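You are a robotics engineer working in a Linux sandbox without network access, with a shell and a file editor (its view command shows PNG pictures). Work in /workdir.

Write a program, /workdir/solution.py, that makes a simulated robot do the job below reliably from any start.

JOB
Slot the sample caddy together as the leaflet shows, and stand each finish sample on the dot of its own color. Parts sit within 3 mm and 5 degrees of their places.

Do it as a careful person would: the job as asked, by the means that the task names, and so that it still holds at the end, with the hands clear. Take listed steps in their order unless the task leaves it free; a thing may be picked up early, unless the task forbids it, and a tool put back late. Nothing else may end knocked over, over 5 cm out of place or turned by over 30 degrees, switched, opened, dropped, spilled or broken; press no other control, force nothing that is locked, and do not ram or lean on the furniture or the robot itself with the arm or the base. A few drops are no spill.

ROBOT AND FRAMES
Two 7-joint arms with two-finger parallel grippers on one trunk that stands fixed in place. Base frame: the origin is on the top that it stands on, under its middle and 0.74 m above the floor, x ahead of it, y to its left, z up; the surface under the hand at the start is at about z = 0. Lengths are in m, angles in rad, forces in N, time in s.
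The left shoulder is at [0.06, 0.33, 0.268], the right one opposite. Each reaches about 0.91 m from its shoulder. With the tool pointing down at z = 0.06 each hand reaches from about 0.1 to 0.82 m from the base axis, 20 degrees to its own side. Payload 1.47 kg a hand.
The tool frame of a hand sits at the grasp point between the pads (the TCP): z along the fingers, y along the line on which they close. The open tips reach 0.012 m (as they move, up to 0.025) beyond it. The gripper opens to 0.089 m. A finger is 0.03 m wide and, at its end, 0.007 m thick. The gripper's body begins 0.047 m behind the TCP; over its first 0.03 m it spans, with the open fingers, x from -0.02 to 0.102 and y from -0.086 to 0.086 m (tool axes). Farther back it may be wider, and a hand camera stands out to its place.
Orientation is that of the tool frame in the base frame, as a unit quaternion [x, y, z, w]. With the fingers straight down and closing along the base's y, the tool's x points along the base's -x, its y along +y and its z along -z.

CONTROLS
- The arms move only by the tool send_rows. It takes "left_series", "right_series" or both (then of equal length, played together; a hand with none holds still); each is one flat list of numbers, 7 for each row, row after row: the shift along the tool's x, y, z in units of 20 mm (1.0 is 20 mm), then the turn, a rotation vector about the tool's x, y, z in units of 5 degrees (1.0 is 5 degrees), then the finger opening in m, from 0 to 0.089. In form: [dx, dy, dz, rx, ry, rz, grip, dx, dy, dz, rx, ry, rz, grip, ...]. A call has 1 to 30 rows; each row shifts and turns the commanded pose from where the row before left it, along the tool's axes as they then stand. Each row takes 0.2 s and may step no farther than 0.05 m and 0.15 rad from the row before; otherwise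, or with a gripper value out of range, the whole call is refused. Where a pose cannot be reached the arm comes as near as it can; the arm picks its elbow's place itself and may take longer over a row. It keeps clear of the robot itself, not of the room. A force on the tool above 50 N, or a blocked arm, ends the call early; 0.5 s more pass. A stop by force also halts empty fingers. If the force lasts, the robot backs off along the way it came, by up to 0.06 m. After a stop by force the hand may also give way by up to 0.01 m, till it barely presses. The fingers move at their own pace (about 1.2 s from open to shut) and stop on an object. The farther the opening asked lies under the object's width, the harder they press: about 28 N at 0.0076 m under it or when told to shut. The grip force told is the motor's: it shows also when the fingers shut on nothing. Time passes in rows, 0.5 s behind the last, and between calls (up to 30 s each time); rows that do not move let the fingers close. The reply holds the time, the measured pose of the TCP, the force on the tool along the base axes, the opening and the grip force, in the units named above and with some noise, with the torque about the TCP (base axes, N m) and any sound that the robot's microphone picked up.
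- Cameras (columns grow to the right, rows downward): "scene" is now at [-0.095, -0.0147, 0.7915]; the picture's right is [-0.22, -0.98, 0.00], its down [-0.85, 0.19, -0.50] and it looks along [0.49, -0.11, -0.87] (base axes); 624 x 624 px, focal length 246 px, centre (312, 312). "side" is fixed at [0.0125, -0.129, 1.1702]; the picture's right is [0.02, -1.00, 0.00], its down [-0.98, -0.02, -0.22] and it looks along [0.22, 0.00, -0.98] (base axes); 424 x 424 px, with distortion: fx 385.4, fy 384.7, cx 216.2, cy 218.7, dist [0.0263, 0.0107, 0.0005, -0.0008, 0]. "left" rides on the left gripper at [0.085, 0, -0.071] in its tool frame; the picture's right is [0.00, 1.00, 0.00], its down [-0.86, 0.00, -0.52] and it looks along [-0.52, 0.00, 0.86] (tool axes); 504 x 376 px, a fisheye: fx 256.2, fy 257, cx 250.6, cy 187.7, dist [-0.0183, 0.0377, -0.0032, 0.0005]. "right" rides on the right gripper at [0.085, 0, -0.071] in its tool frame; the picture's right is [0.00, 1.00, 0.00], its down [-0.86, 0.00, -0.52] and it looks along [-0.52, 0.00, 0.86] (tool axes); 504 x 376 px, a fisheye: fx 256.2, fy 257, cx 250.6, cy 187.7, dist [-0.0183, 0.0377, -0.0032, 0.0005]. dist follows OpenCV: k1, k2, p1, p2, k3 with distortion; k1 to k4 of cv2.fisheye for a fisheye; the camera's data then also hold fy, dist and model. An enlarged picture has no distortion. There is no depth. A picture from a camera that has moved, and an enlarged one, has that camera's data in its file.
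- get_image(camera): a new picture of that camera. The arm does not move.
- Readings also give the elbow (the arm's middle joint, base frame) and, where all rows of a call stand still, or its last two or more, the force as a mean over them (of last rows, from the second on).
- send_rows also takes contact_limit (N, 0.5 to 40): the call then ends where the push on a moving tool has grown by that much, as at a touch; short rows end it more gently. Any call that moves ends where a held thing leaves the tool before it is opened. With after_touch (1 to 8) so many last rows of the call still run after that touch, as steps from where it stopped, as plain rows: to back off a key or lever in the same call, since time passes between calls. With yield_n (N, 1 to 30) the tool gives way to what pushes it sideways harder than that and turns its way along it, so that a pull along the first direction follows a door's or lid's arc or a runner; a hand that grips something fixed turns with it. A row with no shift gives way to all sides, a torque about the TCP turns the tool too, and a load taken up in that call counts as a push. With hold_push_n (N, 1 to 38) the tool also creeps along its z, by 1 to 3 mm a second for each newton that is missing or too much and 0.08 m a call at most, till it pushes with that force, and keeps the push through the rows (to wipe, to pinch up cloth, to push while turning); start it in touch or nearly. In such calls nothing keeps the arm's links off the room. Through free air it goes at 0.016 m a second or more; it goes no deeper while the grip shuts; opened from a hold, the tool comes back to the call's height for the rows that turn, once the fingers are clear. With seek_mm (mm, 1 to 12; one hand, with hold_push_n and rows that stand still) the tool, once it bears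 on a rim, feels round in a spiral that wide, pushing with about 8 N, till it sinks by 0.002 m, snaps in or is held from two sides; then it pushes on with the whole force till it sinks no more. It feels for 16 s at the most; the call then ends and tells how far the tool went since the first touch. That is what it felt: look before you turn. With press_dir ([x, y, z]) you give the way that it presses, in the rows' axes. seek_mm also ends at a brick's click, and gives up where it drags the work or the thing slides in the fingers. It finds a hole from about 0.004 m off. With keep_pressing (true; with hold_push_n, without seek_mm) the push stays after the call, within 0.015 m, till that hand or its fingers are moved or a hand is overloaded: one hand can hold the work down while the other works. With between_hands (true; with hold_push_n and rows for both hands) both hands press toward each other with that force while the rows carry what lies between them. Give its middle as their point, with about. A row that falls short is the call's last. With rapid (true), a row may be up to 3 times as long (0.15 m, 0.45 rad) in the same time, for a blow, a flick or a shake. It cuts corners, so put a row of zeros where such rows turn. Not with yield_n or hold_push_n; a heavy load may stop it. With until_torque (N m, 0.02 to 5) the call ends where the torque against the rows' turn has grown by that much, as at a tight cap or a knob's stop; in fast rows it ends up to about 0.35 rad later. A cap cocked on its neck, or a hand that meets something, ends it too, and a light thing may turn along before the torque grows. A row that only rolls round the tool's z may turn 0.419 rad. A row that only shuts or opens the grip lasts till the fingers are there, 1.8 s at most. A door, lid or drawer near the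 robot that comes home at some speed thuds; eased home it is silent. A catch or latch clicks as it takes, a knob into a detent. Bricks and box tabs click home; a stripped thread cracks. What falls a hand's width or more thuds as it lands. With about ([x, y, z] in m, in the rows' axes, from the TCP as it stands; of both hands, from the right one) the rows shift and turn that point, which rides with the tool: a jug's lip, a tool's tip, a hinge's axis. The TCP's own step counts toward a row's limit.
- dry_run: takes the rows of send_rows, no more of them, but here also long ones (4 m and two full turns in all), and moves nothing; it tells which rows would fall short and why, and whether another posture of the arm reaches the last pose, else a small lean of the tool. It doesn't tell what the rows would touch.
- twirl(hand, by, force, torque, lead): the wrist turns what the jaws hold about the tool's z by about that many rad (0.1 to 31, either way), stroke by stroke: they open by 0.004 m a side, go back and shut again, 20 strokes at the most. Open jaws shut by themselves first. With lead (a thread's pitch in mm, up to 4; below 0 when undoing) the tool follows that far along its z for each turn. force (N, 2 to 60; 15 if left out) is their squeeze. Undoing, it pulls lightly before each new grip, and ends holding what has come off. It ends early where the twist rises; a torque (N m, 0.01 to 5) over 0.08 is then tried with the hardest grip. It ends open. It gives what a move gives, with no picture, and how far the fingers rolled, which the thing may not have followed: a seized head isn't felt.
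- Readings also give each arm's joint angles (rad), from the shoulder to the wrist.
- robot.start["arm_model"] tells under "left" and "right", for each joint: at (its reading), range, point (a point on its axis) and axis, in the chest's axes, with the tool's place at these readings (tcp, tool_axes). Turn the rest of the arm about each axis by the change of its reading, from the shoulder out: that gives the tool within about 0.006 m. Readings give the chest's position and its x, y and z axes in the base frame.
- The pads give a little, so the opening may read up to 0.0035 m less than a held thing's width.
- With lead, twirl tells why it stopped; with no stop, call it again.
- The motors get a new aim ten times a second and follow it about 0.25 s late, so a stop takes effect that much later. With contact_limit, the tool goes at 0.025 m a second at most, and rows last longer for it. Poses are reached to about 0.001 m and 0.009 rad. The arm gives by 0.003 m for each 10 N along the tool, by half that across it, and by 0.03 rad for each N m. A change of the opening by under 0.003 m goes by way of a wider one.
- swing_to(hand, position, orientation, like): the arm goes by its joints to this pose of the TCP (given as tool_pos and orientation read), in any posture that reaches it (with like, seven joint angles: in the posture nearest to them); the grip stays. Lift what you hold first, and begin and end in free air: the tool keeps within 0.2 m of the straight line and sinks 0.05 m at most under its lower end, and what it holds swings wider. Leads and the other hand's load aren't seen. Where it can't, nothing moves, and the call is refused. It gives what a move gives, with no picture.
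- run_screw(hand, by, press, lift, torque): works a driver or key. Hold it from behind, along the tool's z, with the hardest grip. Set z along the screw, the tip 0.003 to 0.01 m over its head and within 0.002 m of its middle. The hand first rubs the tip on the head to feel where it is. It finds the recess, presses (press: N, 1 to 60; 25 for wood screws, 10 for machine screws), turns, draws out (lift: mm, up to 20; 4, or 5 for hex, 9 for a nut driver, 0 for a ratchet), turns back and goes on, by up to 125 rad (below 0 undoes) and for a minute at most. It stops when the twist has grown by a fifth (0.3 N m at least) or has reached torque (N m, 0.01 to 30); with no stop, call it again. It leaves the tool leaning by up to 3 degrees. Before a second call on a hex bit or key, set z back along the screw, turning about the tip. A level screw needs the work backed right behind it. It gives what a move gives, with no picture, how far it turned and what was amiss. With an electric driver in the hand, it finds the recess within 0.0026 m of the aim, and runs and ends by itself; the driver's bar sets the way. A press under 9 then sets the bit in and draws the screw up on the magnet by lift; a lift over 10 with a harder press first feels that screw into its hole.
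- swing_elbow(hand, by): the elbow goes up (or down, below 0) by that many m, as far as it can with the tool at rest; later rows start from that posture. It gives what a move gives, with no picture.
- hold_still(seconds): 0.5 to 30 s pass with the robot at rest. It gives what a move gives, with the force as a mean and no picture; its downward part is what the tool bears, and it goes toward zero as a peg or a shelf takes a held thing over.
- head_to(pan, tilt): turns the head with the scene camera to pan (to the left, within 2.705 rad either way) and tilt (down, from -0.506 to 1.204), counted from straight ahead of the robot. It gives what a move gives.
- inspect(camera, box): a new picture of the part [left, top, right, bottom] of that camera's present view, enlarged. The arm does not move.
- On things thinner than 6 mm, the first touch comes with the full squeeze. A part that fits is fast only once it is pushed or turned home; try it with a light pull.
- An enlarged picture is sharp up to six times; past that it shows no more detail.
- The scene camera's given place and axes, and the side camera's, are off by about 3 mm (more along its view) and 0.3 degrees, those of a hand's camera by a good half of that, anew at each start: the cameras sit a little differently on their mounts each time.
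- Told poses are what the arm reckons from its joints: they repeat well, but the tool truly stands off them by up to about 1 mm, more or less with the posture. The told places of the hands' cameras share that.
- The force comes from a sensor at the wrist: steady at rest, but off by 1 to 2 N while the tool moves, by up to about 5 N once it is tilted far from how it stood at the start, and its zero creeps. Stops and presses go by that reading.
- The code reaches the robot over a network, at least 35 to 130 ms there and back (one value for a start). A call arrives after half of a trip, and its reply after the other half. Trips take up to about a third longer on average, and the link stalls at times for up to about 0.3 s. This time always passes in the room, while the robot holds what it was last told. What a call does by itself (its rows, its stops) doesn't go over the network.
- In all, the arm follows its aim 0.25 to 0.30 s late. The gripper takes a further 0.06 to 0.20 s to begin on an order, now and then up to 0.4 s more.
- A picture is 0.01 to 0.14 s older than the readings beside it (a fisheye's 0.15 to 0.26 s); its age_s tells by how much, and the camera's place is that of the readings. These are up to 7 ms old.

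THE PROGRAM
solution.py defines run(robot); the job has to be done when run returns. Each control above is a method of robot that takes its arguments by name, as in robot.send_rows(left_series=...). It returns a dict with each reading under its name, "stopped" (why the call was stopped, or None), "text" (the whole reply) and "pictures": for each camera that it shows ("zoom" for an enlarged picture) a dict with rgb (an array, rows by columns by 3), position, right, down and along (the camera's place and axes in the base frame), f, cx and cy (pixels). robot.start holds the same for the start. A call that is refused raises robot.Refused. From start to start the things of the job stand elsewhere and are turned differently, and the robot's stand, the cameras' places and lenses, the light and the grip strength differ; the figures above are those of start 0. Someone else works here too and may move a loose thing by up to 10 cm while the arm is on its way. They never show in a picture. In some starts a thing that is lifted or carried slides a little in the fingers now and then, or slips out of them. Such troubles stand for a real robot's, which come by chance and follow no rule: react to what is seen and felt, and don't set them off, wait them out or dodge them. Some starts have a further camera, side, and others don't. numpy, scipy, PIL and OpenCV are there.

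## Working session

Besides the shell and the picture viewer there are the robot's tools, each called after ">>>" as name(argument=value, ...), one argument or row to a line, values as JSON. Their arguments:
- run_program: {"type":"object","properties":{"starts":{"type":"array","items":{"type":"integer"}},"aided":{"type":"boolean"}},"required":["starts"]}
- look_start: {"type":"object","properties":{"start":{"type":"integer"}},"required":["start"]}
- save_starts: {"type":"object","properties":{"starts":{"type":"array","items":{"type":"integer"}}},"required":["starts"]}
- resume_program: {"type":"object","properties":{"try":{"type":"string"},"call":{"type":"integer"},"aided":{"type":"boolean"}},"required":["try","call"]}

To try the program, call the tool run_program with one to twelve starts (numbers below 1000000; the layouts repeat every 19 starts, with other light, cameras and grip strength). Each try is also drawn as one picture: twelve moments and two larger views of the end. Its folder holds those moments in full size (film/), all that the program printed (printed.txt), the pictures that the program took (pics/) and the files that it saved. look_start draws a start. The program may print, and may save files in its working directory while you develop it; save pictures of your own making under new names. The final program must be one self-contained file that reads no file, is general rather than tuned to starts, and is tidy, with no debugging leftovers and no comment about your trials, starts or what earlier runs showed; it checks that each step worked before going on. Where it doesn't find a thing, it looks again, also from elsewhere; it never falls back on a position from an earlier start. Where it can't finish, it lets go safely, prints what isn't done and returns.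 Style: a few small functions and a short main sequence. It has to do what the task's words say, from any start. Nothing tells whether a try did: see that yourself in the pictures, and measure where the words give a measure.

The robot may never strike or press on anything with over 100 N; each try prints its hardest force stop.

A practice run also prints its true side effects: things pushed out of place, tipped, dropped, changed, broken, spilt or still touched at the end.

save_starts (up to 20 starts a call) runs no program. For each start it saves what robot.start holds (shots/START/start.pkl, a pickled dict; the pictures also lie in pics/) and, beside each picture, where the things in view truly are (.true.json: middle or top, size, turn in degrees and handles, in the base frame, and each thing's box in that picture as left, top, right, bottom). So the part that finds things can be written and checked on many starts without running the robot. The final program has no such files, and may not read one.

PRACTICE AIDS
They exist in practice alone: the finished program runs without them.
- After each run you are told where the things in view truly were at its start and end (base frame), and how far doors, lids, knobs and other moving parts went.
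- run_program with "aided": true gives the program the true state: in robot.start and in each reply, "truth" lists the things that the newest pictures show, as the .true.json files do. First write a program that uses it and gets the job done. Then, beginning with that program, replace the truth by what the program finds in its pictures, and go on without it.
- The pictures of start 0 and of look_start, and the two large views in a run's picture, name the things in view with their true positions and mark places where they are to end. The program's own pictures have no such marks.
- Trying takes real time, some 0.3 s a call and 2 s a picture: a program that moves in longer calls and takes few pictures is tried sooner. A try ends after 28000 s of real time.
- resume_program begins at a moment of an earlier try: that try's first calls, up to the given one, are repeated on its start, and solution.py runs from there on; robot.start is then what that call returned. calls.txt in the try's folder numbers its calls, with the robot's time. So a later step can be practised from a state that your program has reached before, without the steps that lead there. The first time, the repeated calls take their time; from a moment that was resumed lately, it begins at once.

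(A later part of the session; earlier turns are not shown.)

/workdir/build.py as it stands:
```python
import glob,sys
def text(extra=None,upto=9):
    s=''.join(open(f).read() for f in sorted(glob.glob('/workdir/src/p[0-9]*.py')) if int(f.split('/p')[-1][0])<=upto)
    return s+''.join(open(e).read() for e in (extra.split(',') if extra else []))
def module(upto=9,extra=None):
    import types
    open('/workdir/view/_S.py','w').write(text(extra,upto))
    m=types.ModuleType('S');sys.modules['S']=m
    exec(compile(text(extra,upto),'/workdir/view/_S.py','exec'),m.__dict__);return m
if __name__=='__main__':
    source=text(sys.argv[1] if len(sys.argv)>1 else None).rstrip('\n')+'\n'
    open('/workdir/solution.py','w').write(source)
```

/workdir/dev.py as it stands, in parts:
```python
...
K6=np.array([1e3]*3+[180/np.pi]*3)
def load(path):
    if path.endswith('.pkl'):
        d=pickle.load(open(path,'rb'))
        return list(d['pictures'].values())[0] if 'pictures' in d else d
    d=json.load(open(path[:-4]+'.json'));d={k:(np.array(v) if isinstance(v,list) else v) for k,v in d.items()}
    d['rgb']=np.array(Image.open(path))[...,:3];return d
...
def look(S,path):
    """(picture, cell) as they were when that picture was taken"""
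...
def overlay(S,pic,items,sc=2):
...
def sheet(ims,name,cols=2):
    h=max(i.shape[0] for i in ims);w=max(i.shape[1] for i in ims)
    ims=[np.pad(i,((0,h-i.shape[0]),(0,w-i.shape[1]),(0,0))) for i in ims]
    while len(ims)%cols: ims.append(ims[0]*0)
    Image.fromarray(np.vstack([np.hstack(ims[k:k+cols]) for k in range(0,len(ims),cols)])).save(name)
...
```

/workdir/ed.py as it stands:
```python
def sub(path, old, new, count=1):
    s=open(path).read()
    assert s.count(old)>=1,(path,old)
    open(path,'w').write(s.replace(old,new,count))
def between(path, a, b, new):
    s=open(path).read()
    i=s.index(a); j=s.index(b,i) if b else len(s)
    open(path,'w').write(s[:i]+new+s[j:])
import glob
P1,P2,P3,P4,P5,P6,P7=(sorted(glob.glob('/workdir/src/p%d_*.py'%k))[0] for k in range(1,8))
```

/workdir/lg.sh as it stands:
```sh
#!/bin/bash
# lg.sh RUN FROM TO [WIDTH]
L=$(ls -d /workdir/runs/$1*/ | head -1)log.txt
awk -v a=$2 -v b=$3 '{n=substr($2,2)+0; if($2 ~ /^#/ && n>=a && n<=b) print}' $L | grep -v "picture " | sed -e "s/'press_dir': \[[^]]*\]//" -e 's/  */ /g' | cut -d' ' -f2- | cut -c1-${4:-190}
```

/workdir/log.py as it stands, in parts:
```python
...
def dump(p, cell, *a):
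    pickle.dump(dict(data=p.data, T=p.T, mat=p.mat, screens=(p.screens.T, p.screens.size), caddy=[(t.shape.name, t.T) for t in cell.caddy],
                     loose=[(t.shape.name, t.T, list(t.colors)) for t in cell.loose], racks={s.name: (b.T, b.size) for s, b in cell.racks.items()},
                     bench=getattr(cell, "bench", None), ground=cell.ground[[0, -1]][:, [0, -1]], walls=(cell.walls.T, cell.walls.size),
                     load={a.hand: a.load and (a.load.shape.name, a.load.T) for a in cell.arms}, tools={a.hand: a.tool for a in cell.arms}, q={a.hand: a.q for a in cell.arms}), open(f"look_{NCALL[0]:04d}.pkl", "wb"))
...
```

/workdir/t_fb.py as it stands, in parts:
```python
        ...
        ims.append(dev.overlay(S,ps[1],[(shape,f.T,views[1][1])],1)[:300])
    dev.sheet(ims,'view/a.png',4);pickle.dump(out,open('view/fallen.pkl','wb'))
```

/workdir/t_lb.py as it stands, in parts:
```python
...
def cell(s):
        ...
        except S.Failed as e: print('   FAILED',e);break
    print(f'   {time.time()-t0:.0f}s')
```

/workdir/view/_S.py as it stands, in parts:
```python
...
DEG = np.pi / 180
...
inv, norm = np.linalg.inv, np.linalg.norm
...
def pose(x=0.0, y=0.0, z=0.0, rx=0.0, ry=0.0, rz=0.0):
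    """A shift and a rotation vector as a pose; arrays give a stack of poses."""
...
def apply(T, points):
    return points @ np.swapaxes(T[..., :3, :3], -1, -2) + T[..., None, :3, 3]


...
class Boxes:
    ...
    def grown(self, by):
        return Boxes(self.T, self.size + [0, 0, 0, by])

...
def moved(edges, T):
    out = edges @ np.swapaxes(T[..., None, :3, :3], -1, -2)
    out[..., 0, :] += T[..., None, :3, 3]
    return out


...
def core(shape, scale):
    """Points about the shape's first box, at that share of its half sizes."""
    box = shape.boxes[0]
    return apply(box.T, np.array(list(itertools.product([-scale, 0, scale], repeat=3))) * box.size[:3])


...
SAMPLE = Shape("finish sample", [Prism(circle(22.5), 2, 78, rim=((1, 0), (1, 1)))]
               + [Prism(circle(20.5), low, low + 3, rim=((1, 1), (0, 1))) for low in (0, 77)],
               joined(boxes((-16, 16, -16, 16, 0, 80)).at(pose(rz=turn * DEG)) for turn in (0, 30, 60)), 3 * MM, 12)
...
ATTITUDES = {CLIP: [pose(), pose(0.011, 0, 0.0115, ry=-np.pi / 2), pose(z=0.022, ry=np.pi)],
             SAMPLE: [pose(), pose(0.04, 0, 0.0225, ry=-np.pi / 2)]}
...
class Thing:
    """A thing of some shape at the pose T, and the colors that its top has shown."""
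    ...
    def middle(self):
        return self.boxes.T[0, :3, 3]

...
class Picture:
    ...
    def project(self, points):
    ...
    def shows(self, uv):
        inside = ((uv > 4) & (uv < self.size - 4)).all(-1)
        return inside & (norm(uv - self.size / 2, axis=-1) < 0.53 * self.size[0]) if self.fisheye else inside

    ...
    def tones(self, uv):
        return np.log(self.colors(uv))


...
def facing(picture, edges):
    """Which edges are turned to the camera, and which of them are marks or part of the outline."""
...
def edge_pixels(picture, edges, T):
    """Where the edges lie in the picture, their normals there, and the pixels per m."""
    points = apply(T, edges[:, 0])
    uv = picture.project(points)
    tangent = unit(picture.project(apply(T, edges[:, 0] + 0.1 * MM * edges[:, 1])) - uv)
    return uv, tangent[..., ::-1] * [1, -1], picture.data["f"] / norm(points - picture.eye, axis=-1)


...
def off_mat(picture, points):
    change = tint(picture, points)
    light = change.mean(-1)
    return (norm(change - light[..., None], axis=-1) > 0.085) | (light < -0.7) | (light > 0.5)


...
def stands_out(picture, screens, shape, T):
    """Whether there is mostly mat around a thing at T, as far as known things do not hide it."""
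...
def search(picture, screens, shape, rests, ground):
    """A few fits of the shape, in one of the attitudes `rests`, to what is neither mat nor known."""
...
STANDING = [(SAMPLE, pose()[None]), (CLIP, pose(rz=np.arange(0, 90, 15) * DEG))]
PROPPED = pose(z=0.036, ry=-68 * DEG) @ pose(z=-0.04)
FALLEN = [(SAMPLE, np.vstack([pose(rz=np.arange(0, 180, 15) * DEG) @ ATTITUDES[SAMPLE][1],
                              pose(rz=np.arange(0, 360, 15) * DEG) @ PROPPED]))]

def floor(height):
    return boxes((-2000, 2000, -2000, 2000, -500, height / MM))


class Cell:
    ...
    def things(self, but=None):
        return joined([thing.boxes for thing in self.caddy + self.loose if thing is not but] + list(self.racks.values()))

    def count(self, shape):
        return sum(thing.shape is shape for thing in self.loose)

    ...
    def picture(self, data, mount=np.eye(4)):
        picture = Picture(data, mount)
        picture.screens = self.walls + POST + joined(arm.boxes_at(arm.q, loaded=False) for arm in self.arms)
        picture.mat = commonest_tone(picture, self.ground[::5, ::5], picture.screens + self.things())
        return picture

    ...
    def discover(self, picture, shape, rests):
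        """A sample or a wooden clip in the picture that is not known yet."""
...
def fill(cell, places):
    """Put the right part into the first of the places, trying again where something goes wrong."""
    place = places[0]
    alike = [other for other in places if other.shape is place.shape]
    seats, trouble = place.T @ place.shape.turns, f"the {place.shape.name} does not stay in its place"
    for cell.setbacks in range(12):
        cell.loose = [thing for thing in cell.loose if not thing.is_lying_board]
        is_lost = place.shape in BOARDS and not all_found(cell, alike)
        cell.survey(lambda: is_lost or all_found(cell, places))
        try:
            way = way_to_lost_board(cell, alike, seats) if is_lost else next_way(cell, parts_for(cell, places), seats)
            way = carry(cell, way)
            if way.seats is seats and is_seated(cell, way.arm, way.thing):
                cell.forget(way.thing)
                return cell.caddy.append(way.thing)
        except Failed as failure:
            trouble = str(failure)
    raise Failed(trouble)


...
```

```bash
cd /workdir; export OMP_NUM_THREADS=1; cat > t_see.py <<'E'
"""which pictures of a run show a spot, and what does the search make of it: RUN FROM TO X Y"""
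import build,dev,glob,numpy as np,sys,cv2
S=build.module()
from dev import K6
ims=[]
for spec in sys.argv[1:]:
  run,a,b,x,y=spec.split(':');P=np.array([float(x),float(y),22])/1e3
  for f in sorted(glob.glob(f'runs/{run}*/look_*')):
    n=int(f[-8:-4])
    if not int(a)<=n<=int(b): continue
    p,c=dev.look(S,f)
    uv=p.project(P[None])
    if not p.shows(uv)[0]: continue
    sees=p.sees(P[None],p.screens+c.things())[0];d=S.norm(P-p.eye)
    if d>0.7: continue
    view=p,p.screens+c.things().grown(3*S.MM)
    out=[]
    for shape,rests in S.FALLEN:
        for fit in S.search(*view,shape,rests,c.ground[S.norm(c.ground-p.eye,axis=-1)<0.6]):
            if S.norm(S.Thing(shape,fit.T).middle-P)<0.04: out.append(f'{fit.share:.2f}/{fit.shown:.2f}/{int(S.stands_out(*view,shape,fit.T))}')
    print(run,n,'sees',sees,f'd {d:.2f}',out,flush=True)
    u,v=uv[0].astype(int);im=np.pad(np.asarray(p.data['rgb'],np.uint8),((60,60),(60,60),(0,0)))[v:v+120,u:u+120]
    im=cv2.resize(((im/255.)**.75*255).astype(np.uint8),None,fx=2,fy=2);cv2.putText(im,str(n),(4,20),0,0.7,(255,255,0),2);ims.append(im)
dev.sheet(ims,'view/a.png',6)
E
python3 t_see.py 032_start128:504:595:375:-495 032_start128:420:454:455:-84 032_start122:451:560:537:432
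```

```text
032_start128 504 sees True d 0.37 ['0.57/0.97/1', '0.38/0.92/1']
032_start128 507 sees True d 0.40 ['0.39/0.99/1', '0.31/0.99/1', '0.26/0.99/1']
032_start128 554 sees True d 0.35 []
032_start128 566 sees False d 0.68 []
032_start128 573 sees True d 0.61 []
032_start128 595 sees True d 0.50 ['0.60/0.99/1', '0.48/0.99/1']
032_start128 420 sees True d 0.46 ['0.60/0.76/1', '0.59/0.90/1', '0.52/0.94/1', '0.40/0.99/1']
032_start128 426 sees False d 0.39 ['0.47/0.55/1', '0.43/0.49/1', '0.38/0.49/1']
032_start128 429 sees True d 0.31 ['0.49/0.61/1', '0.40/0.74/1', '0.29/0.70/1', '0.27/0.85/1']
032_start128 454 sees True d 0.52 ['0.71/0.99/1', '0.61/0.97/1', '0.58/0.98/1', '0.54/0.99/1']
032_start122 462 sees True d 0.44 ['0.69/0.99/1', '0.63/0.99/1', '0.58/0.99/1', '0.54/0.98/1']
032_start122 467 sees True d 0.61 ['0.38/0.99/1', '0.25/0.97/1']
032_start122 491 sees False d 0.44 []
032_start122 520 sees True d 0.52 ['0.85/0.99/1', '0.75/0.99/1', '0.42/0.99/1', '0.38/0.98/1']
032_start122 524 sees False d 0.30 []
032_start122 528 sees False d 0.31 []
032_start122 531 sees True d 0.34 ['0.55/0.99/1', '0.47/0.98/1', '0.34/0.99/1', '0.33/0.99/1']
032_start122 546 sees True d 0.48 ['0.91/0.99/1', '0.83/0.99/1', '0.82/0.99/1', '0.34/0.99/1']
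032_start122 550 sees False d 0.27 []
032_start122 553 sees False d 0.14 []
032_start122 559 sees False d 0.32 []
```

View /workdir/view/a.png

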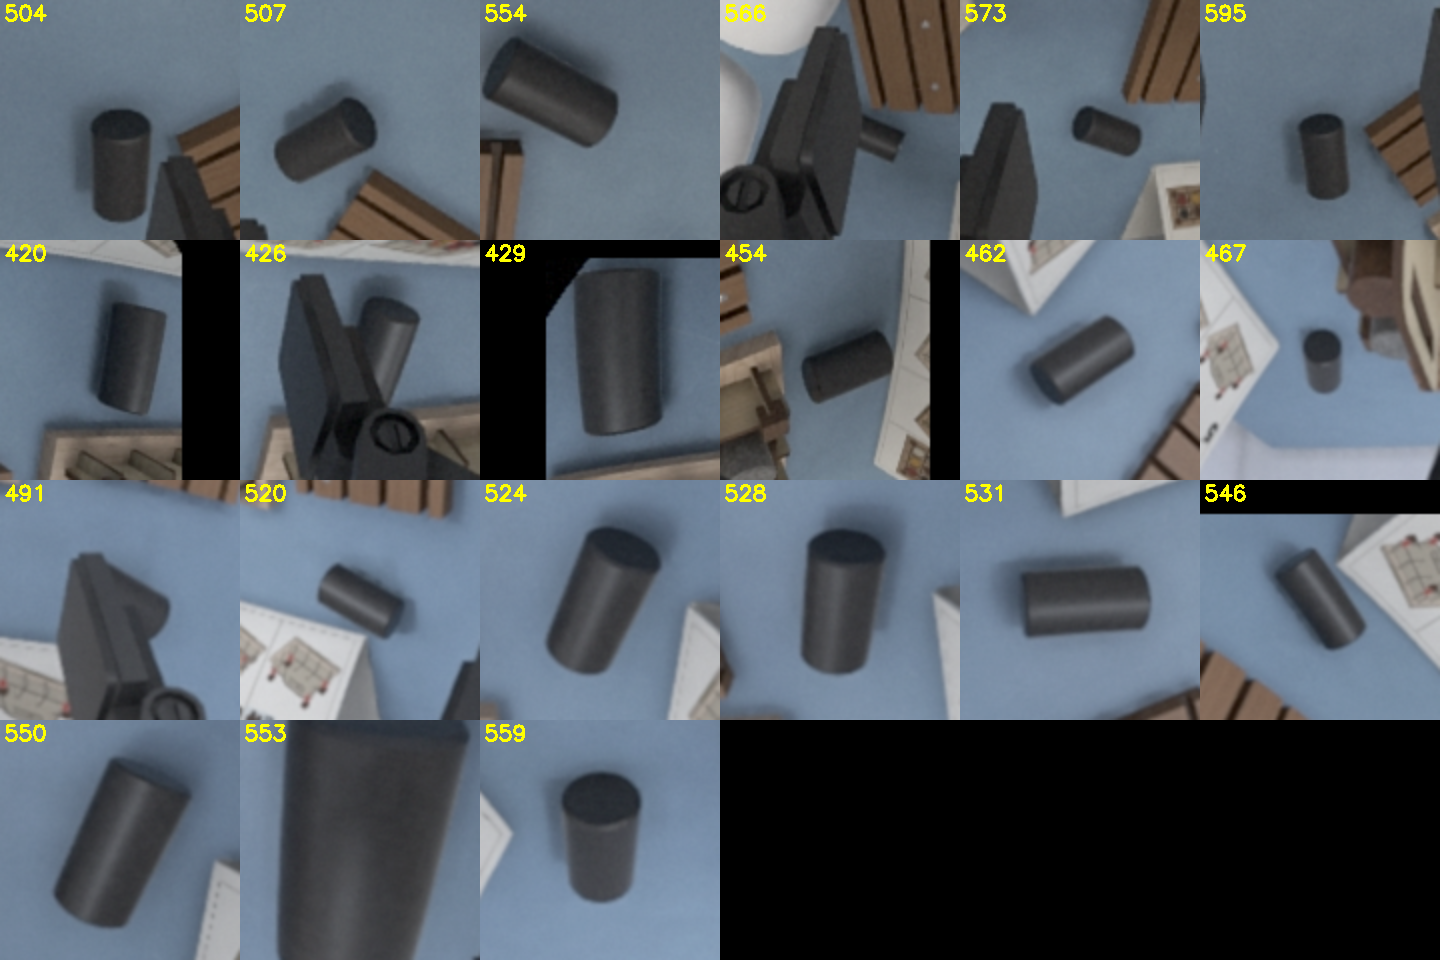

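```bash
cd /workdir; export OMP_NUM_THREADS=1; cat > t_see2.py <<'E'
import build,dev,glob,numpy as np,sys,cv2
S=build.module()
from dev import K6
ims=[]
for run,n,P,yaw in [('032_start128',504,(374.6,-495.2),0),('032_start128',507,(374.6,-495.2),0),('032_start128',554,(374.6,-495.2),0),('032_start128',595,(374.6,-495.2),0),('032_start122',531,(537,432),0),('032_start122',462,(537,432),0),('032_start128',420,(455,-84),0),('032_start128',429,(455,-84),0)]:
    p,c=dev.look(S,f'runs/{run}/look_{n:04d}.pkl')
    view=p,p.screens+c.things().grown(3*S.MM)
    fits=S.search(*view,S.SAMPLE,S.FALLEN[0][1],c.ground[S.norm(c.ground-p.eye,axis=-1)<0.6])
    print(n,*[f'{S.Thing(S.SAMPLE,f.T).middle*1e3} {f.T[:3,2]} {f.share:.2f}' for f in fits],sep='\n   ')
    im=dev.overlay(S,p,[(S.SAMPLE,f.T,view[1]) for f in fits[:1]],3)
    u,v=(p.project(S.Thing(S.SAMPLE,fits[0].T).middle[None])[0]*3).astype(int)
    ims.append(np.pad(im,((180,180),(180,180),(0,0)))[v:v+360,u:u+360])
dev.sheet(ims,'view/a.png',4)
E
python3 t_see2.py
```

```text
504
   [ 391.61 -469.57   30.34] [-0.44 -0.82  0.36] 0.57
   [ 387.85 -448.96   24.14] [-0.84 -0.53  0.09] 0.39
   [ 395.56 -460.61   34.18] [-0.46 -0.81  0.37] 0.38
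   [ 390.6  -463.02   26.78] [0.89 0.34 0.3 ] 0.38
507
   [ 397.44 -459.9    28.51] [-0.44 -0.85  0.29] 0.69
   [ 393.39 -473.51   32.01] [0.43 0.85 0.31] 0.39
   [ 365.76 -473.94   36.37] [-0.81  0.44  0.4 ] 0.31
   [ 392.61 -461.21   27.95] [0.91 0.25 0.33] 0.26
554
   [ 401.88 -458.63   32.58] [-0.33 -0.86  0.4 ] 0.62
   [ 409.03 -460.15   35.83] [-0.48 -0.79  0.37] 0.48
   [ 400.34 -457.42   37.33] [ 0.   -0.94  0.33] 0.41
   [ 408.64 -467.43   34.56] [0.8  0.45 0.39] 0.39
595
   [ 397.53 -455.09   18.  ] [-0.52 -0.85 -0.04] 0.98
   [ 394.12 -467.79   32.54] [0.61 0.67 0.43] 0.60
   [ 393.81 -468.28   32.6 ] [0.51 0.74 0.43] 0.48
   [ 391.25 -459.24   31.02] [0.89 0.3  0.34] 0.33
531
   [545.31 433.85  45.81] [0.5  0.76 0.41] 0.55
   [537.44 429.08  27.64] [-0.31 -0.9   0.3 ] 0.47
   [543.21 426.6   32.18] [-0.45 -0.83  0.33] 0.34
   [547.52 444.08  34.66] [0.21 0.91 0.35] 0.33
462
   [540.61 434.66  39.37] [0.44 0.82 0.37] 0.69
   [546.05 445.83  36.68] [0.44 0.81 0.39] 0.63
   [538.76 429.05  21.06] [-0.5  -0.86 -0.04] 0.58
   [538.93 433.72  31.35] [-0.33 -0.87  0.37] 0.54
420
   [464.89 -79.09  36.03] [ 0.93 -0.02  0.38] 0.60
   [458.16 -77.63  35.74] [0.79 0.47 0.39] 0.59
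   [456.71 -72.67  36.21] [-0.9   0.3   0.33] 0.52
   [441.81 -75.78  35.13] [0.82 0.45 0.35] 0.40
429
   [ 457.29 -104.32   34.63] [ 0.8  -0.42  0.43] 0.49
   [ 439.6  -103.48   38.82] [ 0.81 -0.45  0.37] 0.40
   [ 439.65 -105.62   38.62] [0.91 0.01 0.4 ] 0.29
   [ 435.39 -105.48   22.58] [ 0.96 -0.29  0.  ] 0.27
```

View /workdir/view/a.png

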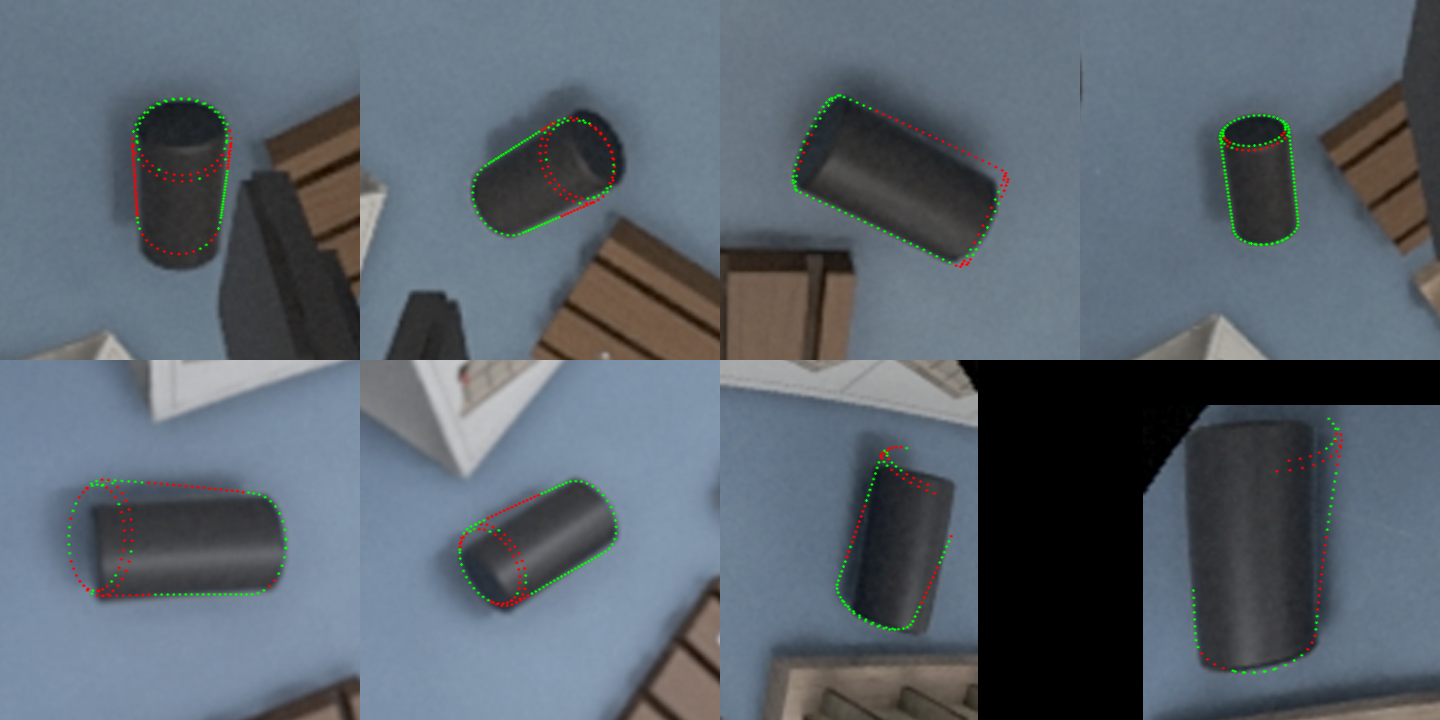

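```bash
cd /workdir; export OMP_NUM_THREADS=1; cat > t_ly0.py <<'E'
import build,dev,glob,numpy as np,sys,pickle
S=build.module()
cases=[]
for d in sorted(glob.glob('runs/0*_start*')):
    try: txt=open(d+'/log.txt').read()
    except: continue
    import re
    L=sorted(glob.glob(d+'/look_*'))
    lines=txt.split('\n');cur=None
    for l in lines:
        m=re.match(r'\d+ #(\d+) plan finish sample .* tipped (\d)',l)
        if m: cur=int(m[1]) if m[2]=='1' else None;fit=None;cnt=0
        elif re.match(r'\d+ #\d+ plan ',l): cur=None
        m=re.match(r'\d+ #(\d+)\s+(?:refine track|locate) finish sample \[([^\]]*)\] share (\S+)',l)
        if m and cur and float(m[3])>0.75: fit=(int(m[1]),np.array(m[2].split(),float))
        m=re.match(r'\d+ #(\d+)\s+send_rows .* gap 0.04[345]\d* 2\d',l)
        if m and cur and fit:
            T=S.pose(*fit[1]/dev.K6);t=S.Thing(S.SAMPLE,T);cur0=cur;cur=None
            Fs=[f for f in L if int(f[-8:-4])<=fit[0]][-22:][::-1]
            for f in Fs:
                try: p,c=dev.look(S,f)
                except Exception as e: continue
                if not p.fisheye: continue
                c.loose=[o for o in c.loose if S.norm(o.middle-t.middle)>0.04]
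                if any(v for v in c.d['load'].values()): break
                pts=S.apply(T,S.core(S.SAMPLE,1.2));dist=S.norm(t.middle-p.eye)
                if p.sees(pts,p.screens+c.things()).mean()>0.9 and 0.2<dist<0.56 and S.off_mat(p,S.apply(T,S.core(S.SAMPLE,0.6))).mean()>0.9: cases.append((f,T))
print(len(cases),len({c[1].tobytes() for c in cases}));pickle.dump(cases,open('view/lying.pkl','wb'))
E
python3 t_ly0.py; cat > t_ly.py <<'E'
import build,dev,glob,numpy as np,sys,pickle,time
S=build.module()
exec(open(sys.argv[1]).read(),S.__dict__) if len(sys.argv)>1 else None
out=[];t0=time.time()
for f,T in pickle.load(open('view/lying.pkl','rb')):
    p,c=dev.look(S,f);t=S.Thing(S.SAMPLE,T)
    c.loose=[o for o in c.loose if S.norm(o.middle-t.middle)>0.04];n=len(c.loose)
    c.rests=S.FALLEN
    for shape,rests in c.rests:
        while len(c.loose)<n+4 and (th:=c.discover(p,shape,rests)): c.loose.append(th)
    near=[o for o in c.loose[n:] if S.norm(o.middle-t.middle)<0.04]
    r='-' if not near else '+' if S.norm((near[0].middle-t.middle)[:2])<0.008 and abs(near[0].T[:3,2]@T[:3,2])>0.97 else 'w'
    out.append(r.replace('+','P') if abs(T[2,2])>0.2 else r);out+=['x']*(len(c.loose)-n-len(near))
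print(''.join(out),{k:out.count(k) for k in set(out)},f'{time.time()-t0:.0f}s')
E
python3 t_ly.py
```

```text
42 22
++w++w--+++-+-++++++-+-+++w++www-++w++---+ {'+': 25, 'w': 7, '-': 10} 100s
```

```bash
cd /workdir; export OMP_NUM_THREADS=1; cat > view/v1.py <<'E'
FALLEN = [(SAMPLE, pose(rz=np.arange(0, 180, 10) * DEG) @ ATTITUDES[SAMPLE][1]), (SAMPLE, pose(rz=np.arange(0, 360, 15) * DEG) @ PROPPED)]
E
cat view/v1.py - > view/v2.py <<'E'
def edge_scores(picture, edges, poses, blur):
    scores = []
    for stack in np.array_split(poses, 1 + len(poses) * len(edges) // 200000):
        uv, normal, scale = edge_pixels(picture, edges, stack)
        gap = normal * np.maximum(blur * scale, 1.2)[..., None]
        step = norm(picture.tones(uv + gap) - picture.tones(uv - gap), axis=-1)
        _, counted = facing(picture, moved(edges, stack))
        scores.append((np.tanh(step / 0.25) * picture.shows(uv) * counted).sum(-1) / (1 + counted.sum(-1)))
    return np.concatenate(scores)
E
python3 -c "
import build;S=build.module();print(len(S.SAMPLE.edges))"; python3 t_ly.py view/v1.py & python3 t_ly.py view/v2.py | sed 's/^/v2 /'; wait
```

```text
1188
+++++++-+++-++++++++++++++++++++++++++++++ {'-': 2, '+': 40} 65s
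v2 +w++w++w+++---+++++++++++++++++++++w++++++ {'w': 4, '-': 3, '+': 35} 70s
```

```bash
cd /workdir; export OMP_NUM_THREADS=1; python3 - <<'E'
from ed import *
between(P5,'PROPPED = ','\n\n\ndef floor','''FALLEN = [(SAMPLE, pose(rz=np.arange(0, 180, 10) * DEG) @ ATTITUDES[SAMPLE][1]),
          (SAMPLE, pose(z=0.036, rz=np.arange(0, 360, 15) * DEG) @ pose(ry=-68 * DEG) @ pose(z=-0.04))]''')
sub(P7,'''    for cell.setbacks in range(12):
''','''    for attempt in range(24):
        cell.setbacks = min(attempt, 8)
''')
E
./lg.sh 032_start124 340 356 200 | cut -c1-200; echo; ./lg.sh 032_start130 418 452 180 | grep -v "caddy" | cut -c1-180
```

```text
#340 swing_to left 555.2 [ 248.5 -339. 206. ] F [-0.2, -0.3, 0.4] gap 0.0301 0.0 
#341 send_rows left 556.6 [ 249.3 -338.7 205.9] F [-0.1, -0.7, 0.1] gap 0.0328 0.1 
#343 refine track corner clip [ 157.33 -410.45 0.01 0.02 -0.05 38.29] share 0.42 shown 0.99 close 0.41 moved [ 1.75 0.7 0.01 0. -0.05 0.09]
#343 locate corner clip [ 152.99 -413.92 -0.05 0.01 -0.03 39.1 ] share 0.98 shown 0.99 close 0.82 moved [-3.8 0.66 -0.05 0. -0.03 0.9 ]
#343 clip_attitude [-0. -0. 1.] -> [0. 0. 1.]
#343 search finish sample [-126.21 -173.73 18.26 -71.38 -36.43 -113.57] share 0.64 shown 0.52
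#344 send_rows left 565.5 [ 188.2 -384.9 80.5] F [0.2, -0.7, 0.6] gap 0.0328 0.0 {'contact_limit': 6} 
#346 refine track corner clip [ 153.12 -413.77 0.09 0.02 -0.04 38.59] share 0.99 shown 1.00 close 0.85 moved [ 0.19 0.03 0.13 0.01 -0.01 -0.51]
#346 clip_attitude [-0. -0. 1.] -> [0. 0. 1.]
#347 send_rows left 569.0 [ 172.9 -398.2 44.4] F [0.1, -0.8, 0.3] gap 0.0328 0.0 {'contact_limit': 6} left hand out of reach, approached as far as the arm can: row 3 (row 3: the arm would meet the rob
#348 send_rows left 571.8 [ 247.5 -340.1 205.5] F [0.2, -0.6, 0.3] gap 0.0328 0.1 
#348 take FAILED the left hand is held up on its way
#348 plan corner clip at [ 153.11 -413.78 11.09] tipped 0 axis [-0. -0. 1.] arm left grip [24.68 0. 31.68 0. 45. 0. ] q [ 0.92 0.68 0.07 1.33 0.81 1.21 -1.83] cost 27 
#349 swing_to left 574.4 [ 281.8 -349.7 248.5] F [0.5, -0.6, 0.2] gap 0.0328 0.0 
#350 swing_to left 575.5 [ 305.2 -292. 201.3] F [0.2, -0.7, 0.2] gap 0.0328 0.1 
#351 send_rows left 576.4 [ 304.5 -292.4 201.6] F [0.2, -0.8, 0.3] gap 0.0328 0.1 
#353 refine track corner clip [ 152.71 -414.53 0.03 0.04 -0.05 38.7 ] share 0.97 shown 0.99 close 0.90 moved [-0.79 -0.34 -0.06 0.01 -0.02 0.1 ]
#353 clip_attitude [-0. -0. 1.] -> [0. 0. 1.]
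#353 search finish sample [-124.03 -196.53 21.8 68.69 -45.33 91.84] share 0.56 shown 0.79
#354 send_rows left 587.6 [ 206.8 -371.5 76.9] F [0.5, -0.7, 0.1] gap 0.0328 0.0 {'contact_limit': 6} 
#356 refine track corner clip [ 152.73 -414.47 -0.08 0.07 -0.17 38.49] share 0.95 shown 1.00 close 0.83 moved [ 0.05 0.04 -0.1 -0.01 -0.12 -0.2 ]
#356 clip_attitude [-0. -0. 1.] -> [0. 0. 1.]

#418 send_rows left 670.5 [381.6 230.2 107.1] F [0.2, -0.1, 1.0] gap 0.0449 27.3 {'contact_limit': 8} stopped in row 4 (left hand): touch 
#419 send_rows left 671.6 [382.7 230.7 112.4] F [0.6, -0.2, -1.3] gap 0.0449 27.3 
#420 send_rows left 672.8 [382. 231.7 107.4] F [0.4, -0.5, 0.5] gap 0.0449 26.6 {'contact_limit': 8} stopped in row 1 (left hand): touch 
#420 lower off [-0.34 0.96 0.67]
#421 send_rows left 673.8 [383.1 231.7 107.4] F [0.6, -0.3, -0.4] gap 0.0519 0.0 
#422 send_rows left 675.0 [383.1 230.9 193.2] F [0.5, 0.0, -0.4] gap 0.0519 0.1 
#422 put done at [382.64 230.35 60. ] tipped 0
#425 refine track finish sample [382.37 230.95 19.41 -0.05 0.26 143.73] share 0.33 shown 0.62 close 0.35 moved [ 0.34 -0.41 0. 0. 0. -0.2 ]
#425 locate finish sample [380.01 232.69 19.41 -0.05 0.26 143.91] share 0.92 shown 0.59 close 0.65 moved [ 3.27 -0.43 0. -0. -0. -0.02]
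#426 send_rows left 679.2 [383.5 231.1 223.1] F [0.6, -0.3, -0.1] gap 0.0519 0.0 
#429 refine track finish sample [381.63 230.82 19.54 0.01 0.18 143.9 ] share 0.53 shown 0.59 close 0.38 moved [ 0.87 0.5 0. 0. 0. -0.05]
#429 locate finish sample [380.18 232.87 19.54 0.01 0.18 144.02] share 0.93 shown 0.64 close 0.68 moved [ 3.25 -0.31 0. 0. -0. 0.07]
#429 is_seated no (FAILED-like)
#429 plan finish sample at [380.21 232.96 59.54] tipped 0 axis [0. 0. 1.] arm left grip [-0. 0. 87. 0. 0. 0.] q [-0.17 -0.52 0.39 2.41 0.2 1.23 2.62] cost 9 (array([0.52, 0.33, 0.1
#430 swing_to left 686.6 [380.5 233.2 257.5] F [0.5, -0.1, -0.2] gap 0.0519 0.0 
#431 send_rows left 687.9 [380.4 233.2 257.4] F [0.6, -0.1, -0.1] gap 0.0548 0.2 
#433 refine track finish sample [380.03 232.41 19.68 -0.11 0.02 -33.98] share 0.96 shown 0.75 close 0.65 moved [ 0.16 -0.46 0.14 0.03 0.02 2. ]
#433 is_gone corner clip [ 481.34 -219.78 0. ]
#434 send_rows left 694.5 [379.3 232.7 151.7] F [0.5, -0.1, -0.1] gap 0.0548 0.2 {'contact_limit': 6} 
#436 refine track finish sample [379.9 232.54 19.99 -0.05 0.04 -33.89] share 0.96 shown 0.70 close 0.67 moved [-0.19 0.03 0.31 0.04 0.04 0.09]
#437 send_rows left 698.3 [380. 232.8 107.1] F [0.4, -0.3, -0.6] gap 0.0548 0.0 {'contact_limit': 6} 
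#438 send_rows left 700.2 [380. 232.8 107.2] F [0.4, -0.1, -0.2] gap 0.0449 26.4 
#439 send_rows left 702.1 [379.5 233.1 256.8] F [0.5, -0.4, -1.4] gap 0.0449 26.7 
#440 swing_to left 705.9 [382.6 230.5 256.7] F [0.4, -0.1, -1.2] gap 0.0449 27.1 
#443 refine track finish sample [382.49 230.66 169.7 -0.22 0.31 173.97] share 0.88 shown 0.87 close 0.73 moved [ 0. 0.1 0.06 0.09 -0. -0. ]
#443 refine measure_held finish sample [382.47 230.71 169.64 -0.21 0.25 173.97] share 0.83 shown 0.97 close 0.62 moved [ 0.03 0.05 0. 0.05 -0.01 -0. ]
#443 line_up tool off home [ 1.12 -0.52 -149.86 -0.07 -0.04 -0.01] lag [-0.21 0.14 0.3 0.01 0.11 -0.09]
#444 send_rows left 713.0 [381.9 230.1 172.4] F [0.3, -0.1, -1.1] gap 0.0449 26.8 {'contact_limit': 6} 
#447 refine track finish sample [381.59 230.11 85.23 -0.22 0.32 173.98] share 0.83 shown 0.81 close 0.70 moved [-0. 0.16 -0.01 0.1 -0. 0. ]
#447 locate finish sample [381.59 230.11 85.23 -0.22 0.32 173.98] share 0.83 shown 0.81 close 0.70 moved [-0.02 0.17 7.99 0.1 -0. 0. ]
#447 refine measure_held finish sample [381.61 230.14 85.24 -0.21 0.27 173.98] share 0.72 shown 0.91 close 0.58 moved [-0.02 0.13 0. 0.07 -0.01 0. ]
#447 line_up tool off home [ 0.52 0.92 -65.93 0.18 -0.1 -0.03] lag [ 0.17 0.23 0.23 -0.07 -0.04 -0.01]
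#448 send_rows left 719.6 [381.8 230.3 107.5] F [0.3, 0.0, 0.5] gap 0.0449 27.2 {'contact_limit': 8} stopped in row 4 (left hand): touch 
#448 lower off [ 0.2 -0.54 0.83]
#449 send_rows left 720.7 [381.7 230.3 107.4] F [0.3, -0.2, -0.3] gap 0.0517 0.1 
#450 send_rows left 721.9 [381.4 230.8 192.8] F [0.2, -0.3, -0.6] gap 0.0517 0.1 
#450 put done at [381.83 230.42 60. ] tipped 0
```

```bash
cd /workdir; N=$(grep "===== 13" runs/032_start121/log.txt | sed 's/.*#\([0-9]*\).*/\1/'); ./lg.sh 032_start121 $((N-14)) $N 200 | cut -c1-200; grep "calibrate " runs/032_start121/log.txt | cut -c1-200
```

```text
#356 send_rows left 555.9 [547.1 293.5 257.1] F [-0.4, -0.2, -0.4] gap 0.0445 19.7 
#357 swing_to left 558.0 [380.5 110.9 256.9] F [-0.4, -0.3, -0.3] gap 0.0445 19.4 
#360 refine track caddy [353.06 114. 20.33 0.13 0.2 -6.01] share 0.85 shown 0.93 close 0.67 moved [-0.27 -0.15 0.33 0.12 0.21 -0.07]
#360 locate caddy [353.05 113.99 20.35 0.14 0.2 -5.99] share 0.85 shown 0.93 close 0.67 moved [-0.28 -0.16 0.35 0.13 0.21 -0.06]
#360 refine look_twice caddy [353.06 114. 20.33 0.13 0.2 -6.01] share 0.84 shown 0.99 close 0.71 moved [-0. -0. 0. -0. 0. -0.]
#360 refine track finish sample [381.02 111.32 167.67 0.03 -0.41 174.21] share 0.90 shown 0.85 close 0.72 moved [ 0. 0.39 -2.06 0. -0. 0. ]
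#360 refine measure_held finish sample [381.04 111.38 169.72 0.04 -0.41 174.21] share 0.68 shown 0.91 close 0.42 moved [-0.01 0.32 -0.01 0. -0.01 0. ]
#360 line_up tool off home [ 0.33 -0.13 -149.42 0.1 0.04 -0.16] lag [ 0.33 0.24 -0.2 0.22 -0.13 -0.09]
#361 send_rows left 564.0 [379.9 111.4 173.4] F [-0.4, -0.1, -0.2] gap 0.0445 19.7 {'contact_limit': 6} 
#364 refine track caddy [352.86 113.72 20.22 -0.04 0.24 -5.95] share 0.76 shown 0.89 close 0.64 moved [-0.18 -0.3 0.22 -0.05 0.24 0.06]
#364 locate caddy [352.85 113.72 20.26 -0.02 0.25 -5.94] share 0.76 shown 0.89 close 0.64 moved [-0.18 -0.3 0.26 -0.03 0.25 0.07]
#364 refine look_twice caddy [352.86 113.72 20.22 -0.04 0.24 -5.95] share 0.84 shown 0.97 close 0.71 moved [-0. -0. 0. 0. 0. -0.]
#364 refine track finish sample [380.21 111.21 84.13 0.03 -0.3 174.22] share 0.63 shown 0.80 close 0.62 moved [-0. 0.56 -2.09 0.07 -0. 0. ]
#364 locate finish sample [380.21 111.21 84.08 0.03 -0.3 174.22] share 0.64 shown 0.80 close 0.62 moved [0. 0.52 5.87 0.07 0. 0. ]
#364 refine measure_held finish sample [380.32 111.38 86.2 0.06 -0.34 174.22] share 0.52 shown 0.97 close 0.35 moved [-0.1 0.37 -0.02 0.04 -0.02 -0. ]
#364 line_up tool off home [ -0.23 -0.01 -65.94 0.23 0.06 -0.1 ] lag [-0.25 0. 0.18 0.1 0.04 -0.16]
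#365 send_rows left 569.5 [379.8 111.7 110.1] F [-0.3, 0.1, 1.5] gap 0.0445 19.4 {'contact_limit': 8} stopped in row 4 (left hand): touch 
#365 lower off [-0.21 0.42 2.44]
#366 send_rows left 571.0 [379.9 111.7 110.1] F [-0.5, -0.3, 0.5] gap 0.052 0.0 
#367 send_rows left 572.2 [379.9 112.1 192.9] F [-0.3, 0.0, 0.2] gap 0.052 0.0 
#367 put done at [380.21 110.87 60. ] tipped 0
#370 refine track caddy [352.89 113.92 20.19 -0.08 0.2 -5.99] share 0.77 shown 0.92 close 0.64 moved [ 0.02 0.2 0.19 -0.09 0.2 -0.04]
#370 locate caddy [352.85 113.91 20.17 -0.07 0.21 -5.96] share 0.77 shown 0.91 close 0.64 moved [-0.03 0.19 0.17 -0.08 0.21 -0.02]
#370 refine look_twice caddy [352.89 113.92 20.19 -0.08 0.2 -5.99] share 0.84 shown 0.99 close 0.71 moved [-0. -0. 0. 0. 0. -0.]
#370 refine track finish sample [379.32 112.09 20.1 0.31 0.12 173.73] share 0.82 shown 0.51 close 0.61 moved [ 1.02 -0.94 -0. -0. 0. -0.28]
#370 locate finish sample [378.7 112.11 20.1 0.31 0.12 173.56] share 0.77 shown 0.51 close 0.58 moved [ 1.64 -0.89 0. -0. 0. -0.46]
#370 is_seated True
#370 ===== 13 finish sample
#370 plan finish sample at [115.39 460.06 40. ] tipped 0 axis [ 0. -0. 1.] arm left grip [ 6.21 0. 86.18 0. 15. 0. ] q [-0.3 -1.42 -0.72 2.59 -0.48 1.86 -1.63] cost 12 (array([-0.48, -0.62, -0.71]), n
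4 #18   refine calibrate base [352.92 114.17  20.     0.    -0.    -5.96] share 1.00 shown 0.99 close 0.97 moved [ 0.    0.01  0.    0.   -0.    0.03]
4 #18 calibrate left base [352.92 114.17  20.     0.    -0.    -5.96] mount [-0.15 -0.59 -0.05 -0.03  0.06  0.04]
6 #31   refine calibrate base [352.49 114.17  20.     0.    -0.    -6.  ] share 1.00 shown 1.00 close 0.98 moved [ 0.05 -0.05 -0.    0.   -0.   -0.01]
6 #31 calibrate right base [352.49 114.17  20.     0.    -0.    -6.  ] mount [-2.62 -0.2  -2.43  0.08 -0.11 -0.07]
```

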